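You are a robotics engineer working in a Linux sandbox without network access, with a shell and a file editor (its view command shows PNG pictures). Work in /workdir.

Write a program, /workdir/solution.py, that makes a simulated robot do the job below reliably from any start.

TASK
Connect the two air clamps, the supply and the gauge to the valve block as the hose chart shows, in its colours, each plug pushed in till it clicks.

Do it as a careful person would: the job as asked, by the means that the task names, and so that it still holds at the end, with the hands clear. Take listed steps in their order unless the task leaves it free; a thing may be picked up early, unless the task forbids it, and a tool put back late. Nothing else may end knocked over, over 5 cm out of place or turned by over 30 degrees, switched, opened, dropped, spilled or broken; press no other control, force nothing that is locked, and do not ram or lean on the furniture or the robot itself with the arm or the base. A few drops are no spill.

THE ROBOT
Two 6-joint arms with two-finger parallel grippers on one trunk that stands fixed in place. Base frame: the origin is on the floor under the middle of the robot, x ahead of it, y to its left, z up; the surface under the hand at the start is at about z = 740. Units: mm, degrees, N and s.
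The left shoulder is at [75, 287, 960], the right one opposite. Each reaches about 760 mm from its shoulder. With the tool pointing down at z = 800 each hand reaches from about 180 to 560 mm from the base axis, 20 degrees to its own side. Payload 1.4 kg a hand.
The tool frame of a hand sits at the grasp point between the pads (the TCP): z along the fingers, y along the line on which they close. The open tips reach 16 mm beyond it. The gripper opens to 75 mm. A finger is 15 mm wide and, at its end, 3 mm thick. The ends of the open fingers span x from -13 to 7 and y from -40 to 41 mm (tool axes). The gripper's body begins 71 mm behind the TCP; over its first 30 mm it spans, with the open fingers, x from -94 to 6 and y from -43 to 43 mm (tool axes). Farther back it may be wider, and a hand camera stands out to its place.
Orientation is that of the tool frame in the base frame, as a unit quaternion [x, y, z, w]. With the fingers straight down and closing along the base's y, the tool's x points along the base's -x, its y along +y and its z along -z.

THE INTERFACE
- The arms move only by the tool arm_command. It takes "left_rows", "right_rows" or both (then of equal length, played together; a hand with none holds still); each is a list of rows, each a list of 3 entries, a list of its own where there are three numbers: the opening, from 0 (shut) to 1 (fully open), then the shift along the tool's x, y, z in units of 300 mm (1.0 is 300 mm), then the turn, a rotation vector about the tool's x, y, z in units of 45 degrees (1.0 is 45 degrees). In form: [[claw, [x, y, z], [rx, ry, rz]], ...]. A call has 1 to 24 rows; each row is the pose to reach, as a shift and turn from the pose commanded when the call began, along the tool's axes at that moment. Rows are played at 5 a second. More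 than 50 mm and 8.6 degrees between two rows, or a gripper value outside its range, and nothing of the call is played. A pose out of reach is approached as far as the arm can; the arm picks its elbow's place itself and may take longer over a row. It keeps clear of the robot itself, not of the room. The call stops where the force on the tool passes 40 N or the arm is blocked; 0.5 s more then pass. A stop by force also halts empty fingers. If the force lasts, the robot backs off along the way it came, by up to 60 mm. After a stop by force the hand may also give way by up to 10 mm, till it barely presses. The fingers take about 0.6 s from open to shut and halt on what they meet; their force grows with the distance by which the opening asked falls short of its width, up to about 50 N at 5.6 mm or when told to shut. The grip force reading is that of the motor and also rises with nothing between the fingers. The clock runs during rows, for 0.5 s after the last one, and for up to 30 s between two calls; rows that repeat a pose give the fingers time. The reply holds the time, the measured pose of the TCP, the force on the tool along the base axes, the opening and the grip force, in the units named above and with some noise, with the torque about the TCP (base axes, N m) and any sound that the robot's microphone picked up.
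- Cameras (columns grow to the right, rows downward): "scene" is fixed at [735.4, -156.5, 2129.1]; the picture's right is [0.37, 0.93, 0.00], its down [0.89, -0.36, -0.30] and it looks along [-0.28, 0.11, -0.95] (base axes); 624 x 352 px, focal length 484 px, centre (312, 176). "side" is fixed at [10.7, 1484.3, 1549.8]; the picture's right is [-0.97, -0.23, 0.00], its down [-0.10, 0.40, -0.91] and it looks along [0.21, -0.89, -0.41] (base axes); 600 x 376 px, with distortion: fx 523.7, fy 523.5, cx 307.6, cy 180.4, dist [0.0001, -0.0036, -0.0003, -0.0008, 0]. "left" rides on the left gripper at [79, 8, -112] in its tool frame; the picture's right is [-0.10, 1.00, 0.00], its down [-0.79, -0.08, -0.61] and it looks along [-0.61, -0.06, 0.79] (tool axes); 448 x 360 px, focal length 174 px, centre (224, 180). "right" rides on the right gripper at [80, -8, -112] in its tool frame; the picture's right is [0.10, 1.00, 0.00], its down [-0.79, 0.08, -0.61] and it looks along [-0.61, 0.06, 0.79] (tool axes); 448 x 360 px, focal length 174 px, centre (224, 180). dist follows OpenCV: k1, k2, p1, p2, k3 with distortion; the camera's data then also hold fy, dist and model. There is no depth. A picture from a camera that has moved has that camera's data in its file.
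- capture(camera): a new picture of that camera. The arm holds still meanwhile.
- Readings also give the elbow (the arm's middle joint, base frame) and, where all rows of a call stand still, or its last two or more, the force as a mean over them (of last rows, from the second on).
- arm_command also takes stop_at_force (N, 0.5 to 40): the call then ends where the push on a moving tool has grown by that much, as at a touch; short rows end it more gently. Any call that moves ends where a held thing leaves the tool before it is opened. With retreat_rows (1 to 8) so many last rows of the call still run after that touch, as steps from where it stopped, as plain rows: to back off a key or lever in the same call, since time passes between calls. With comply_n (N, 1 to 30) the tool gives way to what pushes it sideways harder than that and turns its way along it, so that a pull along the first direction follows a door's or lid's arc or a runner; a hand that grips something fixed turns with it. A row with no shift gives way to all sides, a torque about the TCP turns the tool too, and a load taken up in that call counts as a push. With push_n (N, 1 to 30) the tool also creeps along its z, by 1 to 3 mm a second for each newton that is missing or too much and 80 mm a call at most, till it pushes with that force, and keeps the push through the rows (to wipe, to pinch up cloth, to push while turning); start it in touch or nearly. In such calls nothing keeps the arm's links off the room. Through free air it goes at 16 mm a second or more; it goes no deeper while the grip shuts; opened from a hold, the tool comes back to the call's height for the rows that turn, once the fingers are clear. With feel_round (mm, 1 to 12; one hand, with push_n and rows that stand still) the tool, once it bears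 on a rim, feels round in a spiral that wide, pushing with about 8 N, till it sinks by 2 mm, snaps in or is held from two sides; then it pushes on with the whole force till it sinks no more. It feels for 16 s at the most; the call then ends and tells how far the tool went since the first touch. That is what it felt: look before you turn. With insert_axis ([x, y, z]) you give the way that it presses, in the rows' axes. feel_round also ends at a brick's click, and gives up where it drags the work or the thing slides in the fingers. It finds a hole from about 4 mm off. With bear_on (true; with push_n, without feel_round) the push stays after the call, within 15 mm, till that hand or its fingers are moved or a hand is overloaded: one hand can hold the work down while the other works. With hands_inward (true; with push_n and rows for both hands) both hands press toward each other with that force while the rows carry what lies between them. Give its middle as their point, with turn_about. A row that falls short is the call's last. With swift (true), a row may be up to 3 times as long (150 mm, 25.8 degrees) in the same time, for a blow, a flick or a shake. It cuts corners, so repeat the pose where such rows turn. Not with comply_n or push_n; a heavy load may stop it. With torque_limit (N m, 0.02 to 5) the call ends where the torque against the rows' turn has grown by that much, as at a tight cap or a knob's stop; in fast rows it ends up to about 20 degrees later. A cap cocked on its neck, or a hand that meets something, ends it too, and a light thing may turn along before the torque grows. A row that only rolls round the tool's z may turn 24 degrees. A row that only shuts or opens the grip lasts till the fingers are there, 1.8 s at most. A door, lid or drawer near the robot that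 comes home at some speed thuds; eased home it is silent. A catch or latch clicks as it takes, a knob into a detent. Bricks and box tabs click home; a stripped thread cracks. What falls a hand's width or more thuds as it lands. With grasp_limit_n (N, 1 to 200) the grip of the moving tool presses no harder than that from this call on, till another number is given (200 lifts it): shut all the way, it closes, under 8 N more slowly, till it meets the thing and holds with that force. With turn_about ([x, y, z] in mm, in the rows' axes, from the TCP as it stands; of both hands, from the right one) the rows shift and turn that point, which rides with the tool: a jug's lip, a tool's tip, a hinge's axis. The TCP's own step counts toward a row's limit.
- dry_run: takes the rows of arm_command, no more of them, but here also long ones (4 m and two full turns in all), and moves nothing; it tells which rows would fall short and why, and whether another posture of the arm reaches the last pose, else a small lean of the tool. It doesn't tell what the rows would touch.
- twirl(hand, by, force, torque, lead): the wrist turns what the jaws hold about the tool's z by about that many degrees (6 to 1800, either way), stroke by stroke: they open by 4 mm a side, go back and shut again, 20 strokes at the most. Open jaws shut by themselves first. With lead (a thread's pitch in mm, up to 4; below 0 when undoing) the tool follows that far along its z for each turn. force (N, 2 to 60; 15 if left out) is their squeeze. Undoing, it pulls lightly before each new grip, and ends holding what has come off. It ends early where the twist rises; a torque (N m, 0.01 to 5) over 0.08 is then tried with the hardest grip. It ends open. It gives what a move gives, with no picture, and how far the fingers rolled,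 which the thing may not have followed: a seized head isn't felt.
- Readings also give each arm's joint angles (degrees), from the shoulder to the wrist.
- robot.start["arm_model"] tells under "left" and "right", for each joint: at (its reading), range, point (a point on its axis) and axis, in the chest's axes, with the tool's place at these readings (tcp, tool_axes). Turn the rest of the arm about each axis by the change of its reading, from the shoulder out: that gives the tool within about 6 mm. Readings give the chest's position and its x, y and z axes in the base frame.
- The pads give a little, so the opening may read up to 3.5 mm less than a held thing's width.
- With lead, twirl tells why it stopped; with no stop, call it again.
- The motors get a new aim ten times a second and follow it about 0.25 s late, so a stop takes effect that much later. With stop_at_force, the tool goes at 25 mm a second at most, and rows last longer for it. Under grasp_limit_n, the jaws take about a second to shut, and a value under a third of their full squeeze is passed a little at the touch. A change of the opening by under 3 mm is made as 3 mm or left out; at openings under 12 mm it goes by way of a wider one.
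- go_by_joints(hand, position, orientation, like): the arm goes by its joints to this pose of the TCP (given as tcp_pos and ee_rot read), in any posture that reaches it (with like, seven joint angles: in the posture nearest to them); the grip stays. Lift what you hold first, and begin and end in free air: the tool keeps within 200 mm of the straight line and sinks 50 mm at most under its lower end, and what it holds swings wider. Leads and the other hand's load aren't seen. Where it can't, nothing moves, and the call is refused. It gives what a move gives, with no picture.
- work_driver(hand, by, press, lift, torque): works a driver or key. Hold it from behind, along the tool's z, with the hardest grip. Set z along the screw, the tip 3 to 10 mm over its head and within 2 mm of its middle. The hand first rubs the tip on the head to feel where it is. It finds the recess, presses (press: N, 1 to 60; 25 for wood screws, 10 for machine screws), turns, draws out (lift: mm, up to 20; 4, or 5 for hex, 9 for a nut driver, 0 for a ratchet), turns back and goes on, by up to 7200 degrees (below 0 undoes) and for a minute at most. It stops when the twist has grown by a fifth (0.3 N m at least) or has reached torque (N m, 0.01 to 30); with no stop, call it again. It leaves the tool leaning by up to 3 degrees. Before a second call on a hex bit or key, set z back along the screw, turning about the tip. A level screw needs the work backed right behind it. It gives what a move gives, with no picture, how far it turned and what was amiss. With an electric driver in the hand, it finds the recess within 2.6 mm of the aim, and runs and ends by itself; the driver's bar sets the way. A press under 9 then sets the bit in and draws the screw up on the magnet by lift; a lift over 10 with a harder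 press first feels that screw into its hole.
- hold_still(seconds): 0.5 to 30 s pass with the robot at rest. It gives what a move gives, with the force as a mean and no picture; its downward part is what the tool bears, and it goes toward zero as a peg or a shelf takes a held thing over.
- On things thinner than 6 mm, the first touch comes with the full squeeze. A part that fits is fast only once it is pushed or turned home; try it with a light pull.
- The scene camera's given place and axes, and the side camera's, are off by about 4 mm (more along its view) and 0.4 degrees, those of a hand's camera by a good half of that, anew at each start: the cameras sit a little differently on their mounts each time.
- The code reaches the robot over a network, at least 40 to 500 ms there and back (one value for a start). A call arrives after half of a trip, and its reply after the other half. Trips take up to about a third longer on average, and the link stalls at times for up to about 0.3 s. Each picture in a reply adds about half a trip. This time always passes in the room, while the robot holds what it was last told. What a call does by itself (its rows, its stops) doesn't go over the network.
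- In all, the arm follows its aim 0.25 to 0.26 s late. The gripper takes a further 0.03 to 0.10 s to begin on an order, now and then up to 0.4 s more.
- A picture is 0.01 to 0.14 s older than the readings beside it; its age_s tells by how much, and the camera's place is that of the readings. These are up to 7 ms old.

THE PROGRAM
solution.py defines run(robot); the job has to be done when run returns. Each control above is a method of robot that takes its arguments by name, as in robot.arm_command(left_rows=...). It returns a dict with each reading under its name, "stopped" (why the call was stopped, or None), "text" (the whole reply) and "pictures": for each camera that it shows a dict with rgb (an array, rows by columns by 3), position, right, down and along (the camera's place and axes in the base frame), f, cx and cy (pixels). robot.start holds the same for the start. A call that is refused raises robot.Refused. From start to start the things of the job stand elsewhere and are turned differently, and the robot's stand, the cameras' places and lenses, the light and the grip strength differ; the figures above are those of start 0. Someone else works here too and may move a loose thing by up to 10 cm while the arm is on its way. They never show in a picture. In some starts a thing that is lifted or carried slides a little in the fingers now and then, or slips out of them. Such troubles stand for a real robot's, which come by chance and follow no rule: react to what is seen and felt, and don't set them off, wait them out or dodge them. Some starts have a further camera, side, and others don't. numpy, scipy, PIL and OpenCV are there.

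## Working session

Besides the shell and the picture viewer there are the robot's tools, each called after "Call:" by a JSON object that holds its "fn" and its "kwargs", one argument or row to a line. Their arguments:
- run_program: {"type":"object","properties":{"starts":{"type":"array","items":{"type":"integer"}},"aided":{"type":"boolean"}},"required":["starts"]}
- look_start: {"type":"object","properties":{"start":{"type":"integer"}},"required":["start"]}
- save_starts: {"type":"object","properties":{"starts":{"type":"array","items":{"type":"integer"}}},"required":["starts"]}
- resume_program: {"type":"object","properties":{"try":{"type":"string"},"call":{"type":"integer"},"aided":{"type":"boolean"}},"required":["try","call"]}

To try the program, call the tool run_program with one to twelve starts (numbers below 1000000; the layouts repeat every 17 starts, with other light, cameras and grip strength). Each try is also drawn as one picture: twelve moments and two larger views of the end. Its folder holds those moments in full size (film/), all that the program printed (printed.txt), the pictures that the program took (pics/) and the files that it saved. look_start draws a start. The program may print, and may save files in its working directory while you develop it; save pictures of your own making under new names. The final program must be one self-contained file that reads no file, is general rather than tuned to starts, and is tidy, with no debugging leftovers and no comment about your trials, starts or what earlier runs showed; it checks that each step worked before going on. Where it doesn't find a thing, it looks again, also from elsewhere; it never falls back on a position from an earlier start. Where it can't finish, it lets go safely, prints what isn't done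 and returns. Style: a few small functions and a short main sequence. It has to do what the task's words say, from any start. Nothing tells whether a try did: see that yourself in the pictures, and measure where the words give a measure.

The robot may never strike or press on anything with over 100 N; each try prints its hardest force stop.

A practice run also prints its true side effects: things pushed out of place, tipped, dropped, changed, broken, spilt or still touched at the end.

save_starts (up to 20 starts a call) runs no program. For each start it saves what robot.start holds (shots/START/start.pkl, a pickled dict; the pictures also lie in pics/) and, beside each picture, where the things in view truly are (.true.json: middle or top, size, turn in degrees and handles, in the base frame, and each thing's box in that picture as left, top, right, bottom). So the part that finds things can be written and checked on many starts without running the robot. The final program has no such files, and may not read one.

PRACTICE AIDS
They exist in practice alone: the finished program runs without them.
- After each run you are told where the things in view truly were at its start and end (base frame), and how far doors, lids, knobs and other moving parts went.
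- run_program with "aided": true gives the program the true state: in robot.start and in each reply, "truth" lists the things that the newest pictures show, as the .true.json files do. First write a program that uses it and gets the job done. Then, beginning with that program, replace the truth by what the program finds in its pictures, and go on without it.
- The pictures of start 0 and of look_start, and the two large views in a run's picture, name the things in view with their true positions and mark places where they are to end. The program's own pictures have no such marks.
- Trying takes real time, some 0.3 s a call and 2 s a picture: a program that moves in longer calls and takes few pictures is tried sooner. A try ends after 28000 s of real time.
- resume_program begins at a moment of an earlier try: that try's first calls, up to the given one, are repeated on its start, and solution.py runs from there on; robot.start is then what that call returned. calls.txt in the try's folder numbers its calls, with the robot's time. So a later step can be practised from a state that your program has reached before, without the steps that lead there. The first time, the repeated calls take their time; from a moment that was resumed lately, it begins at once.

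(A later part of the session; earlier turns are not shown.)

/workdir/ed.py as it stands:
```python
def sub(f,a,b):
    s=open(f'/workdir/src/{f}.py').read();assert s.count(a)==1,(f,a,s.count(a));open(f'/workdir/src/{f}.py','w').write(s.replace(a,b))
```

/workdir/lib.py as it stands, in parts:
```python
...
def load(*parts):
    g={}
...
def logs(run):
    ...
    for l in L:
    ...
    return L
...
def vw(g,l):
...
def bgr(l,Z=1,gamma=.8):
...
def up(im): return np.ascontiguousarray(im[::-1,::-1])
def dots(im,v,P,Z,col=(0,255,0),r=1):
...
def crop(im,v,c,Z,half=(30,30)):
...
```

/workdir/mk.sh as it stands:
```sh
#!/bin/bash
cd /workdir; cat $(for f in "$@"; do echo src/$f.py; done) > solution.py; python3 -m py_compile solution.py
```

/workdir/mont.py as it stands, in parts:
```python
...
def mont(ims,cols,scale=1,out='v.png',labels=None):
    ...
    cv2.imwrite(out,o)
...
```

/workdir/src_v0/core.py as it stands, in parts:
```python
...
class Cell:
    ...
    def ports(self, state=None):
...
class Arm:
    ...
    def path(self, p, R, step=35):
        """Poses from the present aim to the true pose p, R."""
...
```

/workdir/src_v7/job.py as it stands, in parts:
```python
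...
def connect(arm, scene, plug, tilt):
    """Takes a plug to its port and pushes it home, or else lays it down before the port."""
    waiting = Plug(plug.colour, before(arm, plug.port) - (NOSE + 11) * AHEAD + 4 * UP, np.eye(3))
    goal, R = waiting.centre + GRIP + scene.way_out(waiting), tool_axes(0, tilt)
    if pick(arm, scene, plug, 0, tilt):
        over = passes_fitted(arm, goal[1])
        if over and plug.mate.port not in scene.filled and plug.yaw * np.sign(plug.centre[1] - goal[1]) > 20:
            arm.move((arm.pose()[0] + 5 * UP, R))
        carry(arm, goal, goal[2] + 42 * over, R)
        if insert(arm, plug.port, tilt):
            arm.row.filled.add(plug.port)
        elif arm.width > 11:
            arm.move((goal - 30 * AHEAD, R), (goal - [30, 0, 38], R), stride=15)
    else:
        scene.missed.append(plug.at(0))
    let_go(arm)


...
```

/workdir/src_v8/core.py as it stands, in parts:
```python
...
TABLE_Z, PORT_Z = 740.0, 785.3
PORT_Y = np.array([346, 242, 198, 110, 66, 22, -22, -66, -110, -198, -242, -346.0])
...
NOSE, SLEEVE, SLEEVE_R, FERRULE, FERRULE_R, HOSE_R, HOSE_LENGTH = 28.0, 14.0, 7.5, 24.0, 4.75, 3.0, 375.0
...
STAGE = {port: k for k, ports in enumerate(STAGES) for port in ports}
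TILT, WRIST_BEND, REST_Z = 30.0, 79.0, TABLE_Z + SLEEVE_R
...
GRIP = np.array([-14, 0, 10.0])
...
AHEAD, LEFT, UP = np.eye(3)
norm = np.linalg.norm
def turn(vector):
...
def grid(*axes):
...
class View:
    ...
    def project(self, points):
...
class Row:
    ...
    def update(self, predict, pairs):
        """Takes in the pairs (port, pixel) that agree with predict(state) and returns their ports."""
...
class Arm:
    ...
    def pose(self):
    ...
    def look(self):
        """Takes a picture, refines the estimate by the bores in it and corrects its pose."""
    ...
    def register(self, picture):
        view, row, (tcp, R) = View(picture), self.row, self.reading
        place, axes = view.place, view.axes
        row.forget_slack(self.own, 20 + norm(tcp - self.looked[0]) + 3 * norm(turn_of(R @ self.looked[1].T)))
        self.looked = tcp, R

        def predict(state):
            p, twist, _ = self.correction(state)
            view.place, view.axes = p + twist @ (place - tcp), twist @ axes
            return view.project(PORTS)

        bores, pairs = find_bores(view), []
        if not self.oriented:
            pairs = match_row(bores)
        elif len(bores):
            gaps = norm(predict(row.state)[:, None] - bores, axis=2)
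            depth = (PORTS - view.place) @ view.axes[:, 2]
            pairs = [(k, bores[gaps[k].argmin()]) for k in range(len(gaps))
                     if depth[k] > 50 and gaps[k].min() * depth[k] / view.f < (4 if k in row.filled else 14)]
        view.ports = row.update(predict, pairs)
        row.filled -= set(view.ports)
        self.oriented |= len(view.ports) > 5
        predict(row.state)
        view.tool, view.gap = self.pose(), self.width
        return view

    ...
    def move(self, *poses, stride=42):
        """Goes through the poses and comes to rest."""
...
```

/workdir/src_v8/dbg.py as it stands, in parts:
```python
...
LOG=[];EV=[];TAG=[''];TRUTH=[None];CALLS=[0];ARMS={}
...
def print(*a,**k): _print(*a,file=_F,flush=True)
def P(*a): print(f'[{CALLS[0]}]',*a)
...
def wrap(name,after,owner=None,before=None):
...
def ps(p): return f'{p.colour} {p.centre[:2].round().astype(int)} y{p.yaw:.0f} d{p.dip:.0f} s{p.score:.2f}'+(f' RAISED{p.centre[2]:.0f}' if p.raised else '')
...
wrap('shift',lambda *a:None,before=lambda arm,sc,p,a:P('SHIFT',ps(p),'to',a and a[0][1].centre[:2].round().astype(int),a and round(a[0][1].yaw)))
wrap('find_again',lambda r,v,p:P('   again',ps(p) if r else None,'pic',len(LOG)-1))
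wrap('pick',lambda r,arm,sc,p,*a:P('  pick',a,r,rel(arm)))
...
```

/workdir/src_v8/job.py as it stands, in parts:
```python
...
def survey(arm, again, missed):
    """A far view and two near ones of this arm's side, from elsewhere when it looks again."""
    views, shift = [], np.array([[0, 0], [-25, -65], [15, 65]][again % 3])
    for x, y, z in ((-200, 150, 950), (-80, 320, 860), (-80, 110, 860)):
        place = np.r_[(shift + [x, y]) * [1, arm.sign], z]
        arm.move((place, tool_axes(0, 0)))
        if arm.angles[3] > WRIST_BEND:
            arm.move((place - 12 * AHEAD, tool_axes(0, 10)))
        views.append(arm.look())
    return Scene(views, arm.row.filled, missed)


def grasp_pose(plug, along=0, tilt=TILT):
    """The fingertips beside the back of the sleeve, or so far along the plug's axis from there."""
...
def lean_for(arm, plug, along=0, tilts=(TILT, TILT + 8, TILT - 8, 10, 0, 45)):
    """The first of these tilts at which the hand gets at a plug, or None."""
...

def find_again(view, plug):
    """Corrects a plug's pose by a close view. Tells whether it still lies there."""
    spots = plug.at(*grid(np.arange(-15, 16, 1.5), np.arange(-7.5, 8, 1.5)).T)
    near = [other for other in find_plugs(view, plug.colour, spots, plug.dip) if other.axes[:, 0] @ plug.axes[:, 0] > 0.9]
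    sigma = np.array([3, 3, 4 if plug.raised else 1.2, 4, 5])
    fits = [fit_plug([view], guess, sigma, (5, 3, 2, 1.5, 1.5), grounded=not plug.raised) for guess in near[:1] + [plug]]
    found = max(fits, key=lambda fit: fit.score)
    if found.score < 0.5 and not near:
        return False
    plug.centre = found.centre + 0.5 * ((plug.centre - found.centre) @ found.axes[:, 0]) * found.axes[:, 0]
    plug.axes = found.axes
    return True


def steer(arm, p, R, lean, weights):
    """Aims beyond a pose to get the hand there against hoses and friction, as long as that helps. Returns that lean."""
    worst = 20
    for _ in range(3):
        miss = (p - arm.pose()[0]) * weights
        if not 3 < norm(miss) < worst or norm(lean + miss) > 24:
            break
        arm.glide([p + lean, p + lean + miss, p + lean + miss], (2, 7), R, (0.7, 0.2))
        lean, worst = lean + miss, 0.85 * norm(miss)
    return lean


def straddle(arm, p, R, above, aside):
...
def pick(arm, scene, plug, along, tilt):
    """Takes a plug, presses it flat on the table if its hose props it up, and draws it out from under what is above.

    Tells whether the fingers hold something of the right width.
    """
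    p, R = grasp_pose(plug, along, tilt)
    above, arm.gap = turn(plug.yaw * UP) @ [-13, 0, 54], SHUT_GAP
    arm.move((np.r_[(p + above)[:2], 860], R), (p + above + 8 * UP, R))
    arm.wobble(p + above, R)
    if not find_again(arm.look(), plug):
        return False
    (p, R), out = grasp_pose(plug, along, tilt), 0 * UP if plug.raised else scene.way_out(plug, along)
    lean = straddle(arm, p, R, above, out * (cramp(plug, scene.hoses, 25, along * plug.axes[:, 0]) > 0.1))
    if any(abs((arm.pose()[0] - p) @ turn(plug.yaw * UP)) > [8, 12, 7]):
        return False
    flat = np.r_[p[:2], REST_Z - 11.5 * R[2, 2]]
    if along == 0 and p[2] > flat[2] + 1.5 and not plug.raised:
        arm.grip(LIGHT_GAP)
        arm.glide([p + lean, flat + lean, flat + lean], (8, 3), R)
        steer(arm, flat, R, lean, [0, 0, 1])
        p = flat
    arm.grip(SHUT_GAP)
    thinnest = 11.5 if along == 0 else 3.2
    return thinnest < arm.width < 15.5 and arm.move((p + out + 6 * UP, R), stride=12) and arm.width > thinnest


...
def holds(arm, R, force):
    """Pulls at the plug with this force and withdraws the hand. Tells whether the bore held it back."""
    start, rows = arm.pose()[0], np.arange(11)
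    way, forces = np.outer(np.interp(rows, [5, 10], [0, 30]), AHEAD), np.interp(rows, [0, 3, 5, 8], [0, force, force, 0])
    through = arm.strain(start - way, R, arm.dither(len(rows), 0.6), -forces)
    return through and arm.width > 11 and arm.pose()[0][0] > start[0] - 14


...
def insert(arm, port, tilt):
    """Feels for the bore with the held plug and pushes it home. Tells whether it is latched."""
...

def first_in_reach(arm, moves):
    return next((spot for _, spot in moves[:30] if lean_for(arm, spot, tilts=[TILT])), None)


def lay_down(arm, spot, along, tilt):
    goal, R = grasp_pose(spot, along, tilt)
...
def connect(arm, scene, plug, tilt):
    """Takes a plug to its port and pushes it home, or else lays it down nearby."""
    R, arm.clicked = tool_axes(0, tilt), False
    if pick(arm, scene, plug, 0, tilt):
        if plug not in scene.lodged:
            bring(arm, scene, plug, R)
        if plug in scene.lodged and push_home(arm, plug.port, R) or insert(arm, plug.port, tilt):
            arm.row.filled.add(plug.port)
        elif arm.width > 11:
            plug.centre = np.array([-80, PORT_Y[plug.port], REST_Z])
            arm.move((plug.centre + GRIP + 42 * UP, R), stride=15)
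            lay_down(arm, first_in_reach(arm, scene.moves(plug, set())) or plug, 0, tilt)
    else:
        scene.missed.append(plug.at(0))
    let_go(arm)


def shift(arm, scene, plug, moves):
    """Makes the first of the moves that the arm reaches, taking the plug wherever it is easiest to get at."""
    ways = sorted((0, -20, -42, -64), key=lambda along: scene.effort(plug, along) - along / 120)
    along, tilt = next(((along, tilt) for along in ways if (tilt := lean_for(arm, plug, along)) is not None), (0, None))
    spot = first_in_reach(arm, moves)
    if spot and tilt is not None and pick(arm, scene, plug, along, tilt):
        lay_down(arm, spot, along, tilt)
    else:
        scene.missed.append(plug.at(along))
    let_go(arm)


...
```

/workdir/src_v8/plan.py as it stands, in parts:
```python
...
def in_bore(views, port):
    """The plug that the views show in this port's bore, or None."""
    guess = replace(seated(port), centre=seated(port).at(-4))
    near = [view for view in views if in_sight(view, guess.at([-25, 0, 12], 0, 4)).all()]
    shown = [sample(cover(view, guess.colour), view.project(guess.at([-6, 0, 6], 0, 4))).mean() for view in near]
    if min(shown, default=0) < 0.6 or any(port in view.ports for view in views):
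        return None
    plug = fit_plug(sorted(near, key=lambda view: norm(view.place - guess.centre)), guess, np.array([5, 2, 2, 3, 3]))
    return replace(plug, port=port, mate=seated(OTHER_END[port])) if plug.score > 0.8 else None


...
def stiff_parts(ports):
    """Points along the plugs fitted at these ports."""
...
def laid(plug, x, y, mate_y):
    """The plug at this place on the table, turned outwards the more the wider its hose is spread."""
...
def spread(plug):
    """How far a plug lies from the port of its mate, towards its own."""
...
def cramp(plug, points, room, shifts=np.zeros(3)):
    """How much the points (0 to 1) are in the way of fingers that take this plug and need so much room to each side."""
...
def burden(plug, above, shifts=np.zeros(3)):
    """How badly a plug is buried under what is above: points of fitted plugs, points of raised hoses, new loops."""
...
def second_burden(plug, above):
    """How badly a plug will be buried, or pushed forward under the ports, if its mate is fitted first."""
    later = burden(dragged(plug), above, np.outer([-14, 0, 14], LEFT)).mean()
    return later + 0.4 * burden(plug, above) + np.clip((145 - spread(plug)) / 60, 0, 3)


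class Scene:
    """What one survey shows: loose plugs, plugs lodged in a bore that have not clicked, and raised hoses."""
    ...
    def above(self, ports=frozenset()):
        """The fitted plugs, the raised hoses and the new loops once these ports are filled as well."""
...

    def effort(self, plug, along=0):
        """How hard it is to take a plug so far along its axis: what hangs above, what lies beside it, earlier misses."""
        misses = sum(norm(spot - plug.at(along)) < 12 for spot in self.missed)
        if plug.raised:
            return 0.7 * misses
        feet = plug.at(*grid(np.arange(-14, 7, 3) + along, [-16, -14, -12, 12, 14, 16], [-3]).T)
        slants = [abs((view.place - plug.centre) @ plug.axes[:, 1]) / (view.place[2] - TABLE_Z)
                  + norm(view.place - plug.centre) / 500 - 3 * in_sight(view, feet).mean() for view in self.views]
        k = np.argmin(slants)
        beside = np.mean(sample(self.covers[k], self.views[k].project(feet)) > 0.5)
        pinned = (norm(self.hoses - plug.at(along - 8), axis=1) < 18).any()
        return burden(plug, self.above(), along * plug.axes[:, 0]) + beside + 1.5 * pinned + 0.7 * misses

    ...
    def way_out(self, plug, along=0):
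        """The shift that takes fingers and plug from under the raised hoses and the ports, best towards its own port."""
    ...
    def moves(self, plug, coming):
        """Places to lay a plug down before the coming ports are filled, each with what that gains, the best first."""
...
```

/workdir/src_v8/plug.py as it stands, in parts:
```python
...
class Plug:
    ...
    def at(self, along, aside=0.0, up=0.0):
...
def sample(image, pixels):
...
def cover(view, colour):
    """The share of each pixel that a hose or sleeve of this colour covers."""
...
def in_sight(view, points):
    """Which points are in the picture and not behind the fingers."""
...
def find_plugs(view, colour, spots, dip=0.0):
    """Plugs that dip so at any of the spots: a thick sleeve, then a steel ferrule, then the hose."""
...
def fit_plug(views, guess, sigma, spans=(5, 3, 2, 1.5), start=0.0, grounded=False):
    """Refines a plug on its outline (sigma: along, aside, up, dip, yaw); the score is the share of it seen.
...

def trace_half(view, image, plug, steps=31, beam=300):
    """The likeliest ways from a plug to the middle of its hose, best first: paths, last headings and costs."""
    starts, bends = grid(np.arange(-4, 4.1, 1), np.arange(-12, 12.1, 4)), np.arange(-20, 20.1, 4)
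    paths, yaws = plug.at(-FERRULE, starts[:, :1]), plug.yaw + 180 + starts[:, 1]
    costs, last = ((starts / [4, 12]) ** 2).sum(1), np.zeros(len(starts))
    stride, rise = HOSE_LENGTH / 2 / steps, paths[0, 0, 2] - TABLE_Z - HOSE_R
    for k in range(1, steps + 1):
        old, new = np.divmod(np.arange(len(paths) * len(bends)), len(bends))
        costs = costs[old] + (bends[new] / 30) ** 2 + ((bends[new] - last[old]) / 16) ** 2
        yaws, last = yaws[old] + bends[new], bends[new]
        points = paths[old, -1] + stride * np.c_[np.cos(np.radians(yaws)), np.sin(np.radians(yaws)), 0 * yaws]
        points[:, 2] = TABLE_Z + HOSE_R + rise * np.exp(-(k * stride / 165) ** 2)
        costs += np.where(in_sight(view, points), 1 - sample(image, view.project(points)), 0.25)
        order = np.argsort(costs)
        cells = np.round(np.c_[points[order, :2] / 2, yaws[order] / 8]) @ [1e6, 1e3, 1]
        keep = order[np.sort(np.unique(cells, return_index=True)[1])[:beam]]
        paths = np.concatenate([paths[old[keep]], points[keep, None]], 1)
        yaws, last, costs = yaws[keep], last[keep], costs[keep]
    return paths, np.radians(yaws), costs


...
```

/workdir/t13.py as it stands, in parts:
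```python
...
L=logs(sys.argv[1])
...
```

```bash
cd /workdir && cat t2.py && python3 t2.py 056_start34 3 1.3 28 53 63 69 70 71 && ls runs/056_start34
```

```text
from lib import *
L=logs(sys.argv[1]);ids=list(map(int,sys.argv[4:]))
mont([up(bgr(L[i],float(sys.argv[3]))) for i in ids],int(sys.argv[2]),labels=[f"{i} {L[i].get('tag')} {L[i].get('seen')}" for i in ids])
calls.txt
dbg.txt
film
film.png
log.pkl
pics
printed.txt
snap.pkl
solution.py
```

View /workdir/v.png

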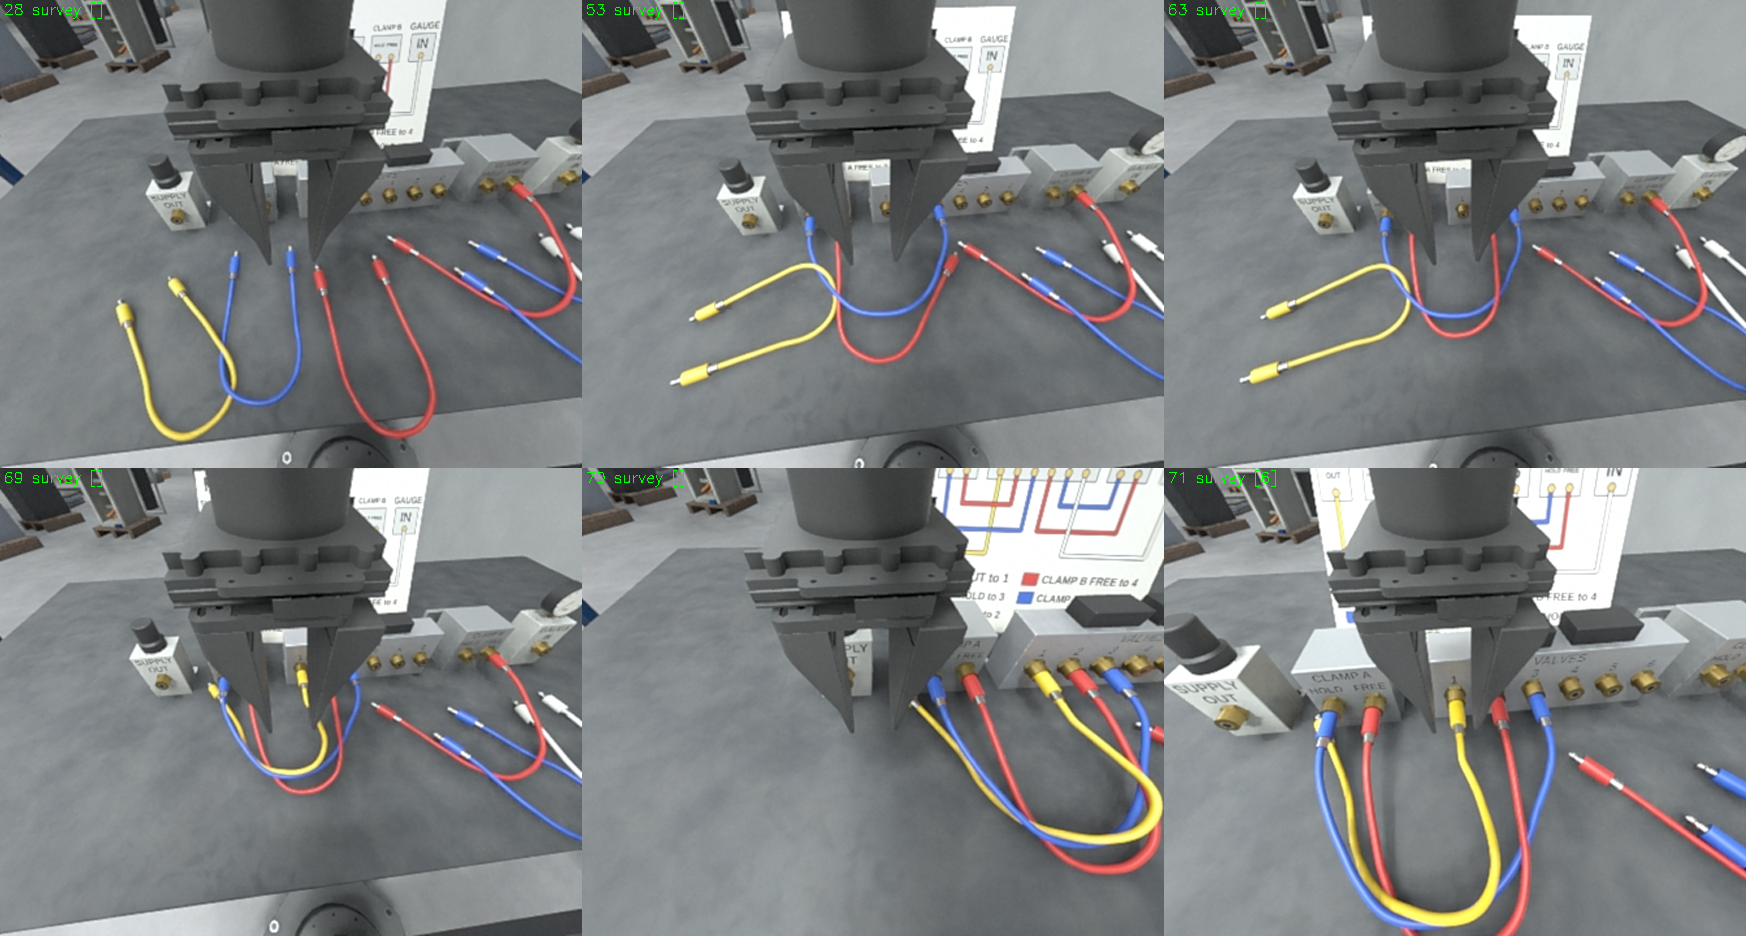

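```bash
cd /workdir && python3 sm.py 056_start37 x | cut -c1-220 | sed -n 1,60p; cat t21.py; cat t23.py
```

```text
[25] R p8 t35 S white [-124 -212] y-4 s0.84 to [-80 -140] 30 pick-20+ <laid white [-80 -140] y30 s0.84> 
[59] R p12 t77 
[65] R p15 t88 
[71] R p18 t99 S red [-94 -41] y-12 s0.88 to [-80 -95] 0 pick+ <laid red [-80 -95] y0 s0.88> 
[92] R p22 t134 
[98] R p25 t146 
[104] R p28 t156 S red [-73 -89] y-13 s0.89 to [-80 -143] 0 pick+ <laid red [-80 -143] y0 s0.89> 
[125] R p32 t192 
[131] R p35 t203 
[137] R p38 t214 S red [-74 -141] y-19 s0.92 to [-80 -261] 0 F40 pick+ <laid red [-80 -261] y0 s0.92> 
[158] R p42 t250 S blue [-118 -222] y30 s0.82 to [-80 -312] -21 pick+ <laid blue [-80 -312] y-21 s0.82> 
[191] R p46 t294 S white [-91 -187] y3 s0.69 to [-80 -133] 46 pick+ <laid white [-80 -133] y46 s0.69> 
[223] R p50 t334 C red [-69 -314] y-37 s0.90 -> 10 pick+ h h t(0.0,-0.8,-1.1) 13N:5.8 35N:11.8 *35N:17.1 OK
[268] R p56 t410 
[275] L p59 t424 S red [-125 88] y50 s0.94 to [-80 112] 0 pick+ <laid red [-80 112] y0 s0.94> 
[302] L p63 t462 S red [-27 -28] y5 s0.88 to [-80 -52] -28 pick+ <laid red [-80 -52] y-28 s0.88> 
[329] L p67 t500 C blue [-66 156] y-14 s0.87 -> 5 t(1.4,-1.5,-4.3) 13N:1.4 -1N:-29.7 <holds 1 False> h OK
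[369] L p73 t573 C blue [-74 185] y32 s0.90 -> 1 OK
[398] L p78 t626 C red [-76 110] y12 s0.94 -> 2 t(2.2,2.6,-2.4) 13N:2.3 -1N:-28.7 <holds 1 False> h t(3.8,0.2,-0.3) 13N:9.3 *35N:18.8 <SABOTAGE deaf 2> NO
[440] L p84 t702 <LODGED 2 [0.6 0.5 1.1] 0.9454545454545454> C red [-13 199] y0 s0.95 RAISED786 -> 2 pick+ POP <holds 12 False> h OK
[483] L p89 t788 C red [-93 -47] y-56 d10 s0.83 -> 4 SLIP pick+ h h <SABOTAGE lay 4> NO<laid red [-80 90] y0 s0.83> 
[517] L p95 t851 C red [-72 73] y-22 s0.88 -> 4 pick+ h h t(1.6,2.1,-6.0) 13N:1.6 -1N:-27.2 <holds 1 False> h t(2.9,-2.2,-2.9) 13N:3.0 -1N:-30.3 <holds 1 False> h t(4.1,0.2,-0.3) 13N:9.0 35N:14.4 *35N:20.1 <SABOTAGE deaf
[572] L p103 t960 <LODGED 4 [1.3 -0.1 0.1] 0.972972972972973> C red [-13 66] y0 s0.97 RAISED785 -> 4 pick+ <holds 12 True> 
[606] L p107 t1026 C yellow [-112 309] y-7 s0.91 -> 3 OK
[638] L p112 t1084 C yellow [-113 311] y54 s0.87 -> 0 OK
[667] L p117 t1138 <LODGED 4 [-2.7 -0.7 0.2] 0.9821428571428571> C red [-17 65] y1 s0.98 RAISED786 -> 4 pick+ <holds 12 True> POP 
[701] L p121 t1203 
[708] R p124 t1215 C red [-117 -20] y59 s0.92 -> 6 pick+ h <SABOTAGE lay 6> NO<laid red [-80 -46] y43 s0.92> 
[735] R p129 t1264 C red [-79 -39] y43 s0.88 -> 6 OK
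[765] R p134 t1322 S white [-73 -174] y8 s0.75 to [-80 -132] 47 pick+ <laid white [-80 -132] y47 s0.75> 
[799] R p138 t1364 S white [-85 -155] y14 s0.90 to [-80 -131] 48 pick+ <laid white [-80 -131] y48 s0.90> 
[832] R p142 t1403 C blue [-186 -137] y42 s0.85 -> 7 tilt 22 OK
[872] R p147 t1466 S white [-91 -156] y13 s0.86 to [-80 -132] 47 F40 pick+ <laid white [-80 -132] y47 s0.86> 
[898] R p151 t1506 C blue [-71 -243] y-37 s0.77 -> 9 a(10,33) pick+ h0 NO<laid blue [-110 -270] y-47 s0.77> 
[927] R p156 t1563 C blue [-95 -242] y-52 s0.79 RAISED770 -> 9 pickFAIL 
[946] R p160 t1597 S white [-76 -163] y6 s0.84 to [-80 -133] 49 pick+ <laid white [-80 -133] y49 s0.84> 
[971] R p164 t1634 C blue [-93 -243] y-52 s0.91 RAISED768 -> 9 pickFAIL 
[989] R p168 t1665 C blue [-93 -244] y-52 s0.90 RAISED768 -> 9 THUD pickFAIL 
[1010] R p172 t1704 C blue [-84 -255] y-52 s0.89 RAISED767 -> 9 pickFAIL 
[1029] R p176 t1737 C blue [-81 -252] y-51 s0.90 RAISED770 -> 9 pickFAIL 
[1049] R p180 t1768 C blue [-82 -253] y-51 s0.90 RAISED768 -> 9 pickFAIL 
[1071] R p184 t1802 S white [-72 -167] y10 s0.83 to [-80 -137] 49 pick+ <laid white [-80 -137] y49 s0.83> 
[1097] R p188 t1841 C blue [-81 -252] y-51 s0.90 RAISED769 -> 9 pickFAIL 
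[1117] L p192 t1876 C red [-32 64] y-15 s0.68 -> 4 pick+ h h t(2.6,2.5,-3.5) 13N:3.0 -1N:-28.1 <holds 1 False> h h t(2.5,2.1,-0.8) 13N:2.7 -1N:-26.9 <holds 1 False> h h OK
[1172] L p202 t1987 C white [-83 -159] y11 s0.95 -> 8 OK
Traceback (most recent call last):
TimeoutError
FILLED [0, 1, 2, 3, 4, 5, 6, 7, 8, 10] cpu 198 wall 20:57:09
from lib import *
g=load('core','plug','plan');globals().update({k:g[k] for k in g if not k.startswith('__')})
def lodged(views,port):
    guess=replace(seated(port),centre=seated(port).at(-4))
    near=[view for view in views[::-1] if in_sight(view,guess.at([-25,0,12],0,4)).all()]
    near.sort(key=lambda view:norm(view.place-guess.centre))
    if not near: return None
    cov=[np.mean(sample(cover(view,guess.colour),view.project(guess.at(*grid([-6,0,6],[-2,2],[4]).T)))) for view in near]
    if min(cov)<0.3: return len(near),min(cov),0,np.zeros(3)
    plug=fit_plug(near,guess,np.array([5,2,2,3,3]))
    return len(near),min(cov),plug.score,plug.centre-seated(port).centre
out=[]
for run in sys.argv[1:]:
    L=logs(run)
    for k in [i for i in range(len(L)-2) if all(l.get('tag')=='survey' for l in L[i:i+3]) and L[i]['tool'][0][2]>920]:
        V=[vw(g,l) for l in L[k:k+3]];fill=set(L[k+2]['filled']);sg=1 if L[k]['side']=='left' else -1
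        for port in range(12):
            if sg*PORT_Y[port]<-70: continue
            r=lodged(V,port)
            if r: out.append((run,k,port,port in fill,any(port in v.ports for v in V),sg*PORT_Y[port]>0,*r))
pickle.dump(out,open('lod.pkl','wb'))
import glob,re,numpy as np,sys
PY=np.array([346,242,198,110,66,22,-22,-66,-110,-198,-242,-346.0])
rows=[]
for f in sorted(glob.glob('runs/05[3-9]_*/dbg.txt')+glob.glob('runs/06*_*/dbg.txt')+glob.glob('runs/053_*/printed.txt')):
    cur=None
    for l in open(f):
        if 'SURVEY' in l: fill=set(map(int,re.findall(r'\d+',re.search(r'pic \d+ \[(.*)\]',l).group(1))));pic=l.split()[4]
        elif m:=re.search(r'(CONNECT|SHIFT) (\w+) \[\s*(-?\d+)\s+(-?\d+)\] y(-?\d+)',l): cur=[int(m[3]),int(m[4]),int(m[5]),'RAISED' in l,'',''];
        elif cur and 'again None' in l: cur[4]='LOST'
        elif cur and (m:=re.search(r'aside \[\s*(-?[\d.]+)\s+(-?[\d.]+)',l)): cur[4]=f'a({float(m[1]):.0f},{float(m[2]):.0f})'
        elif cur and 'pop' in l: cur[5]='POP'
        elif cur and (m:=re.search(r'pick \((-?\d+), [\d.]+\) (\w+)',l)):
            x,y,yaw,raised,a,pop=cur;al=int(m[1]);cur=None
            if raised or not fill or not int(sys.argv[1])<=x<int(sys.argv[2]) or '054_start24' in f or '056_start45' in f or '053_start6' in f: continue
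            g=al-8-22;gx,gy=x+g*np.cos(np.radians(yaw)),y+g*np.sin(np.radians(yaw))
            d=gy-PY[list(fill)];d=d[abs(d).argmin()]
            if abs(d)<24: rows.append((al,abs(d),f'{al} ({x},{y},{yaw}) fing x{gx:.0f} d{d:.0f} {a} {m[2][0]} {pop}{f.split("/")[1][1:].replace("_start","/")}'))
out=[r[2] for r in sorted(rows)]
for i in range(0,len(out),2): print(' | '.join(out[i:i+2]))
```

```bash
cd /workdir && sed -n '/^\[971\]/,/^\[1029\]/p' runs/056_start37/dbg.txt | grep -v "links\|^        " | cut -c1-170; python3 t2.py 056_start37 3 1.3 164 165 166 167 171 175
```

```text
[971] SURVEY right pic 164 [0, 1, 2, 3, 5, 6, 7, 10] t1634
[974] CONNECT blue [ -93 -243] y-52 d-1 s0.91 RAISED768 -> 9 tilt 30
[976]    wob 19 [-0.2 -0.0  0.7] F [ 0.0  0.1 -1.3]
[977]    again blue [ -93 -243] y-52 d-1 s0.91 RAISED770 pic 167
[978]    wob 4 [ 2.6  3.8  6.1] F [ 0.5  0.0  0.8]
[979]    wob 9 [ 0.4  2.2  0.5] F [-0.4  0.2  0.1]
[980]    wob 11 [ 0.4  0.3  2.0] F [ 0.2  0.8  1.2]
[981]   pick (0, 30.0) False [ -98.4 -230.4  779.8] [  0.7  -0.7 -52.8] w1.7 t1655
[989] SURVEY right pic 168 [0, 1, 2, 3, 5, 6, 7, 10] t1665
[992] CONNECT blue [ -93 -244] y-52 d-2 s0.90 RAISED768 -> 9 tilt 30
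[994]    wob 19 [ 1.6  1.9 -2.0] F [ 0.7  0.8  0.0]
[995]    again blue [ -93 -243] y-52 d0 s0.90 RAISED769 pic 171
[996]    wob 4 [  1.7   2.5  10.3] F [ 0.1  1.2  1.7]
[997]    wob 9 [-2.8 -2.0  1.9] F [-0.3 -0.4 -0.8]
[998]    wob 9 [ 3.0 -0.6  3.7] F [-1.5 -0.5 -0.9]
[999]    wob 11 [ 0.0 -1.4  5.0] F [-0.2  0.0  0.5]
[1000]    wob 9 [ 3.2 -1.3  3.1] F [-0.6  0.5 -0.1]
[1001]    wob 9 [ 4.7 -0.7  3.5] F [-0.3  0.3  0.1]
[1001]    aside [ 0.0  0.0  0.0] lean [-2.0  1.4 -3.1]
[1002]    ! ['heard: thud']
[1002]   pick (0, 30.0) False [ -92.9 -229.5  779.6] [  1.8  -1.6 -52.6] w9.2 t1693
[1010] SURVEY right pic 172 [0, 1, 2, 3, 5, 6, 7, 10] t1704
[1013] CONNECT blue [ -84 -255] y-52 d5 s0.89 RAISED767 -> 9 tilt 30
[1015]    wob 19 [-0.7 -0.9  1.5] F [ 0.9  0.8 -0.8]
[1016]    again blue [ -84 -254] y-52 d6 s0.89 RAISED767 pic 175
[1017]    wob 4 [ 2.9  2.3  8.0] F [-0.3  0.6  2.2]
[1018]    wob 9 [-0.1 -0.3  1.4] F [ 0.0  0.2 -0.5]
[1019]    wob 11 [ 0.8  1.1  6.6] F [-0.6  0.0  2.1]
[1020]    wob 9 [ 4.6  1.7  6.1] F [-0.9 -0.1  2.8]
[1020]    aside [ 0.0  0.0  0.0] lean [-0.5 -0.7 -6.6]
[1021]   pick (0, 30.0) False [ -84.2 -240.6  776.0] [  1.8  -1.8 -52.5] w2.8 t1726
[1029] SURVEY right pic 176 [0, 1, 2, 3, 5, 6, 7, 10] t1737
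```

View /workdir/v.png

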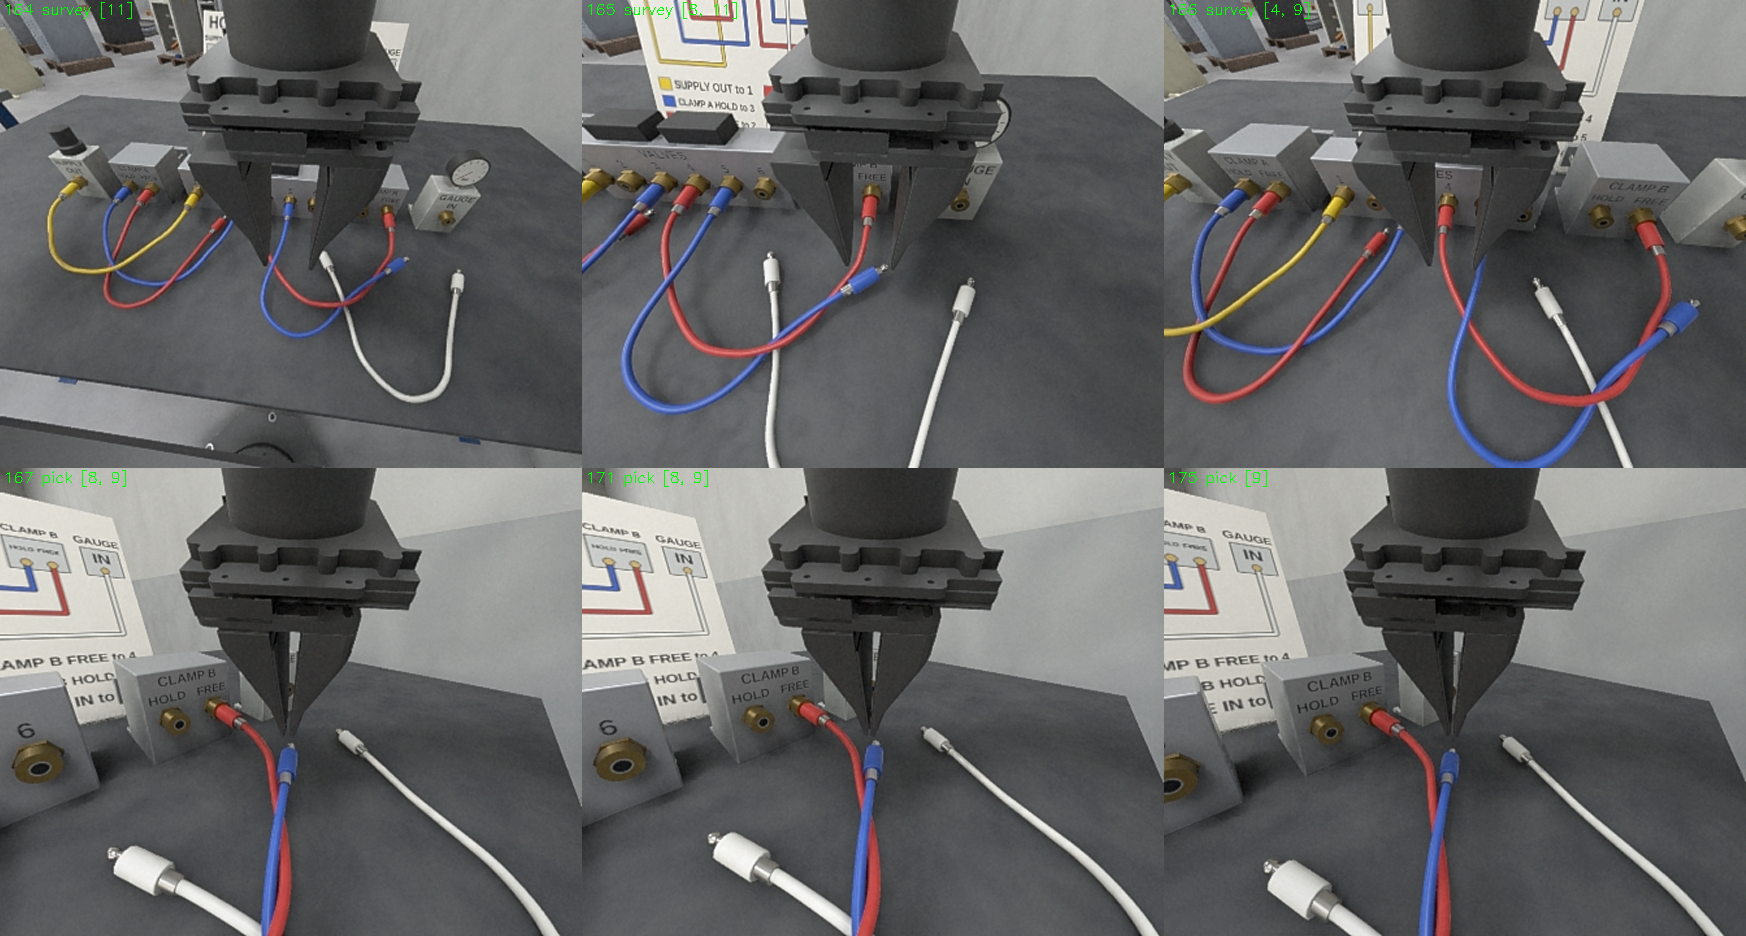

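```bash
cd /workdir && cat > /tmp/e1.py <<'EOF'
import sys; sys.path.insert(0,'/workdir')
from ed import sub
# 3: false un-fill
sub('core',"        row.filled -= set(view.ports)\n","")
sub('plan',"    if min(shown, default=0) < 0.6 or any(port in view.ports for view in views):\n","    if min(shown, default=0) < 0.6:\n")
sub('job',"""        views.append(arm.look())
    return Scene(""","""        views.append(arm.look())
    arm.row.filled -= {port for view in views for port in view.ports if not in_bore(views, port)}
    return Scene(""")
# 2: turned hoses
sub('plan',"""    return later + 0.4 * burden(plug, above) + np.clip((145 - spread(plug)) / 60, 0, 3)""",
"""    thrust = np.clip([(145 - spread(plug)) / 60, (abs(plug.yaw) - 65) / 15], 0, 3).sum()
    return later + 0.4 * burden(plug, above) + thrust""")
# 5: effort
sub('plan','''    def effort(self, plug, along=0):
        """How hard it is to take a plug so far along its axis: what hangs above, what lies beside it, earlier misses."""
        misses = sum(norm(spot - plug.at(along)) < 12 for spot in self.missed)
        if plug.raised:
            return 0.7 * misses
''','''    def misses(self, plug, along):
        return sum(norm(spot - plug.at(along)) < 12 for spot in self.missed)

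    def effort(self, plug, along=0):
        """How hard it is to take a plug so far along its axis: what hangs above, what lies beside it, earlier misses."""
        misses, shift = self.misses(plug, along), along * plug.axes[:, 0]
        if plug.raised:
            return 0.7 * misses
''')
sub('plan','''        return burden(plug, self.above(), along * plug.axes[:, 0]) + beside + 1.5 * pinned + 0.7 * misses''',
'''        walled = cramp(plug, stiff_parts(self.filled) - 14 * AHEAD, 26, shift)
        return burden(plug, self.above(), shift) + beside + 1.5 * pinned + 3 * walled + 0.7 * misses''')
sub('plug','''def trace_half(''','''def find_again(view, plug):
    """The plug's pose as a close view corrects it, or None if it no longer lies there."""
    spots = plug.at(*grid(np.arange(-15, 16, 1.5), np.arange(-7.5, 8, 1.5)).T)
    near = [other for other in find_plugs(view, plug.colour, spots, plug.dip) if other.axes[:, 0] @ plug.axes[:, 0] > 0.9]
    sigma = np.array([3, 3, 4 if plug.raised else 1.2, 4, 5])
    fits = [fit_plug([view], guess, sigma, (5, 3, 2, 1.5, 1.5), grounded=not plug.raised) for guess in near[:1] + [plug]]
    found = max(fits, key=lambda fit: fit.score)
    if found.score < 0.5 and not near:
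        return None
    return replace(plug, centre=found.at(0.5 * (plug.centre - found.centre) @ found.axes[:, 0]), axes=found.axes)


def find_hose(views, plug, along, reach):
    """The plug as if it lay in line with the piece of its hose that is so far along its axis, or None if none shows."""
    asides, twists = grid(np.arange(-reach, reach + 1), np.linspace(-2, 2, 17) * reach).T
    axes, pinches = turn(np.outer(plug.yaw + twists, UP)), plug.at(along - 8, asides)
    pieces = pinches[:, None] + np.linspace(-20, 20, 9)[:, None] * axes[:, None, :, 0]
    pieces[..., 2] = max(plug.centre[2] + along / 8, TABLE_Z + HOSE_R)
    shown = np.mean([np.where(in_sight(view, pieces), sample(cover(view, plug.colour), view.project(pieces)), 0.3)
                     for view in views], axis=(0, 2))
    k = np.argmax(shown - 0.1 * (asides / reach) ** 2 - 0.03 * (twists / reach) ** 2)
    centre = np.r_[(pinches[k] + (8 - along) * axes[k, :, 0])[:2], plug.centre[2]]
    return replace(plug, centre=centre, axes=axes[k], score=shown[k]) if shown[k] > 0.33 else None


def trace_half(''')
s=open('/workdir/src/job.py').read()
a=s.index('def find_again(');b=s.index('def steer(')
open('/workdir/src/job.py','w').write(s[:a]+s[b:])
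sub('job','''    if not find_again(arm.look(), plug):
        return False
    (p, R), out = grasp_pose(plug, along, tilt), 0 * UP if plug.raised else scene.way_out(plug, along)
''','''    deeper = 4 * min(scene.misses(plug, along), 2) if plug.raised and plug not in scene.lodged else 0
    plug = find_hose([arm.look()], plug, along, 8) if along < -FERRULE else find_again(arm.look(), plug)
    if plug is None:
        return False
    (p, R), out = grasp_pose(plug, along, tilt), 0 * UP if plug.raised else scene.way_out(plug, along)
    p = p - deeper * UP
''')
# 4: holds
sub('job','''    return through and arm.width > 11 and arm.pose()[0][0] > start[0] - 14
''','''    arm.aim = arm.reading
    return through and arm.width > 11 and arm.pose()[0][0] > start[0] - 14
''')
# 1: lay down
sub('job','''            plug.centre = np.array([-80, PORT_Y[plug.port], REST_Z])
            arm.move((plug.centre + GRIP + 42 * UP, R), stride=15)
            lay_down(arm, first_in_reach(arm, scene.moves(plug, set())) or plug, 0, tilt)
''','''            lay_down(arm, laid(plug, -80, PORT_Y[plug.port], plug.mate.centre[1]), 0, tilt)
''')
sub('job','''def first_in_reach(arm, moves):
    return next((spot for _, spot in moves[:30] if lean_for(arm, spot, tilts=[TILT])), None)


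''','')
sub('job','''    """Makes the first of the moves that the arm reaches, taking the plug wherever it is easiest to get at."""
    ways = sorted((0, -20, -42, -64), key=lambda along: scene.effort(plug, along) - along / 120)
    along, tilt = next(((along, tilt) for along in ways if (tilt := lean_for(arm, plug, along)) is not None), (0, None))
    spot = first_in_reach(arm, moves)
    if spot and tilt is not None and pick(arm, scene, plug, along, tilt):
        lay_down(arm, spot, along, tilt)
    else:
        scene.missed.append(plug.at(along))
''','''    """Makes the first of the moves that the arm reaches, taking the plug or its hose wherever that is easiest."""
    handles = [(find_hose(scene.views, plug, along, -along // 5), along) for along in (-42, -64, -86, -108)]
    handles = [(plug, 0), (plug, -20)] + [handle for handle in handles if handle[0]]
    handles.sort(key=lambda handle: scene.effort(*handle) - handle[1] / 120)
    plug, along = next((handle for handle in handles if lean_for(arm, *handle) is not None), handles[0])
    tilt = lean_for(arm, plug, along)
    spot = next((spot for _, spot in moves[:30] if lean_for(arm, spot, tilts=[TILT])), None)
    if spot and tilt is not None and pick(arm, scene, plug, along, tilt):
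        lay_down(arm, spot, along, tilt)
    else:
        scene.missed.append(plug.at(along))
''')
sub('job','"""Takes a plug to its port and pushes it home, or else lays it down nearby."""','"""Takes a plug to its port and pushes it home, or else lays it down before the port."""')
sub('dbg',"wrap('find_again',lambda r,v,p:P('   again',ps(p) if r else None,'pic',len(LOG)-1))","wrap('find_again',lambda r,v,p:P('   again',ps(r) if r else None,'pic',len(LOG)-1))\nwrap('find_hose',lambda r,v,p,a,k:len(v)==1 and P('   again',ps(r) if r else None,'hose',a,'pic',len(LOG)-1))")
EOF
python3 /tmp/e1.py && ./mk.sh core plug plan job dbg && python3 t13.py 056_start34 63 72 76 131
```

```text
-- 63 [1, 2, 4, 5, 10] y(-128,387,106)>3:2.5 y(-205,375,102)>0:6.8 r(-72,-26,35)>6 b(-143,-102,32)>7
     next 3 e0.00 out [0 0] y387 h0.0 g0.30>(-110,249,-8) | y375 h0.0 g2.34>(-80,447,0)
-- 72 [1, 2, 3, 4, 5, 10] y(9,268,29)>0:5.1 r(-71,-26,39)>6 b(-145,-99,29)>7
     next 0 e5.10 out [-65  21] 
-- 76 [1, 2, 3, 4, 5, 10] y(9,268,31)>0:5.5 r(-73,-25,30)>6 b(-148,-105,27)>7
     next 0 e5.50 out [-65  21] 
-- 131 [1, 2, 3, 4, 5, 6, 7, 8, 9, 10] w(-16,-250,-13)>11:5.5
     next 11 e5.50 out [-45 -15] 
```

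```bash
cd /workdir && cat > /tmp/e2.py <<'EOF'
import sys; sys.path.insert(0,'/workdir')
from ed import sub
sub('plan',"""    thrust = np.clip([(145 - spread(plug)) / 60, (abs(plug.yaw) - 65) / 15], 0, 3).sum()
    return later + 0.4 * burden(plug, above) + thrust""","""    return later + 0.4 * burden(plug, above) + np.clip((145 - spread(plug)) / 60, 0, 3)""")
sub('plan','''        """How hard it will be to fit a plug's hose, begun at the better end, under what is above."""
        if plug.port is None or plug.mate.port in self.filled:
            return burden(plug, above)
        return min(burden(one, above) + second_burden(other, above) for one, other in ((plug, plug.mate), (plug.mate, plug))
                   if STAGE[one.port] <= STAGE[other.port])
''','''        """How hard it will be to fit a plug's hose, begun at the better end, under what is above.

        A hose that lies crosswise swings round as its first end is fitted, and throws the other end under the ports.
        """
        if plug.port is None or plug.mate.port in self.filled:
            return burden(plug, above)
        orders = [ends for ends in ((plug, plug.mate), (plug.mate, plug)) if STAGE[ends[0].port] <= STAGE[ends[1].port]]
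        swing = np.clip((min(abs(plug.yaw), abs(plug.mate.yaw)) - 65) / 15, 0, 3)
        return swing + min(burden(first, above) + second_burden(second, above) for first, second in orders)
''')
EOF
python3 /tmp/e2.py && ./mk.sh core plug plan job dbg && python3 t13.py 056_start34 63
cat > t25.py <<'EOF'
from lib import *
g=load('core','plug','plan');globals().update({k:g[k] for k in g if not k.startswith('__')})
ims=[]
for a in sys.argv[1:]:
    run,k,port=a.split(':');k=int(k);L=logs(run)
    V=[vw(g,l) for l in L[k:k+3]];sc=Scene(V,set(L[k+2]['filled']),[])
    p=next(p for p in sc.plugs if p.port==int(port));I=[bgr(l,2) for l in L[k:k+3]]
    print(a,p.centre,round(p.yaw),[round(sc.effort(p,al),2) for al in(0,-20)])
    for al in(-42,-64,-86,-108):
        h=find_hose(V,p,al,-al//5)
        print('   ',al,h and (h.at(al-8),round(h.yaw),round(h.score,2),round(sc.effort(h,al),2),sc.way_out(h,al)))
        if h:
            for im,v in zip(I,V): dots(im,v,h.at(al-8+np.array([-5,0,5]),0,-4),2)
    ims+=[up(crop(im,v,p.at(-50),2,(110,80))) for im,v in zip(I,V)]
mont(ims,3)
EOF
python3 t25.py 056_start34:72:0 056_start34:131:11 056_start34:230:0
```

```text
-- 63 [1, 2, 4, 5, 10] y(-128,387,106)>3:0.0 y(-205,375,102)>0:4.0 r(-72,-26,35)>6 b(-143,-102,32)>7
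     next 3 e0.00 out [0 0] y387 h0.0 g2.34>(-80,315,0) | y375 h0.0 g2.34>(-80,447,0)
056_start34:72:0 [  9.3 267.9 747.1] 29 [np.float64(5.1), np.float64(5.05)]
    -42 (array([-33.7, 243. , 747.1]), 29, np.float32(0.72), np.float64(5.25), array([-65,  21,   0]))
    -64 (array([-53.8, 234.2, 747.1]), 26, np.float32(0.59), np.float64(1.77), array([-65,  21,   0]))
    -86 (array([-74. , 225.4, 747.1]), 20, np.float32(0.51), np.float64(1.0), array([-70,  21,   0]))
    -108 (array([-95. , 218.4, 747.1]), 18, np.float32(0.43), np.float64(1.0), array([-75,  24,   0]))
056_start34:131:11 [ -16.  -249.8  748. ] -13 [np.float64(5.5), np.float64(4.36)]
    -42 (array([ -65. , -239.8,  748. ]), -13, np.float32(0.84), np.float64(1.45), array([-40, -12,   0]))
    -64 (array([ -86.5, -235. ,  748. ]), -13, np.float32(0.85), np.float64(1.33), array([-40, -12,   0]))
    -86 (array([-107.9, -230.2,  748. ]), -13, np.float32(0.86), np.float64(1.0), array([-40, -12,   0]))
    -108 (array([-129.8, -227.4,  748. ]), -13, np.float32(0.89), np.float64(0.8), array([-40, -12,   0]))
056_start34:230:0 [-24.  223.1 749.4] 17 [np.float64(5.02), np.float64(3.9)]
    -42 (array([-71.8, 210.3, 749.4]), 15, np.float32(0.36), np.float64(1.5), array([-35,  33,   0]))
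    -64 (array([-91. , 199. , 749.4]), 20, np.float32(0.34), np.float64(1.21), array([-35,  30,   0]))
    -86 (array([-111.5,  191.6,  749.4]), 17, np.float32(0.34), np.float64(1.36), array([-35,  36,   0]))
    -108 (array([-134.9,  193.7,  749.4]), 17, np.float32(0.36), np.float64(1.43), array([-35,  27,   0]))
```

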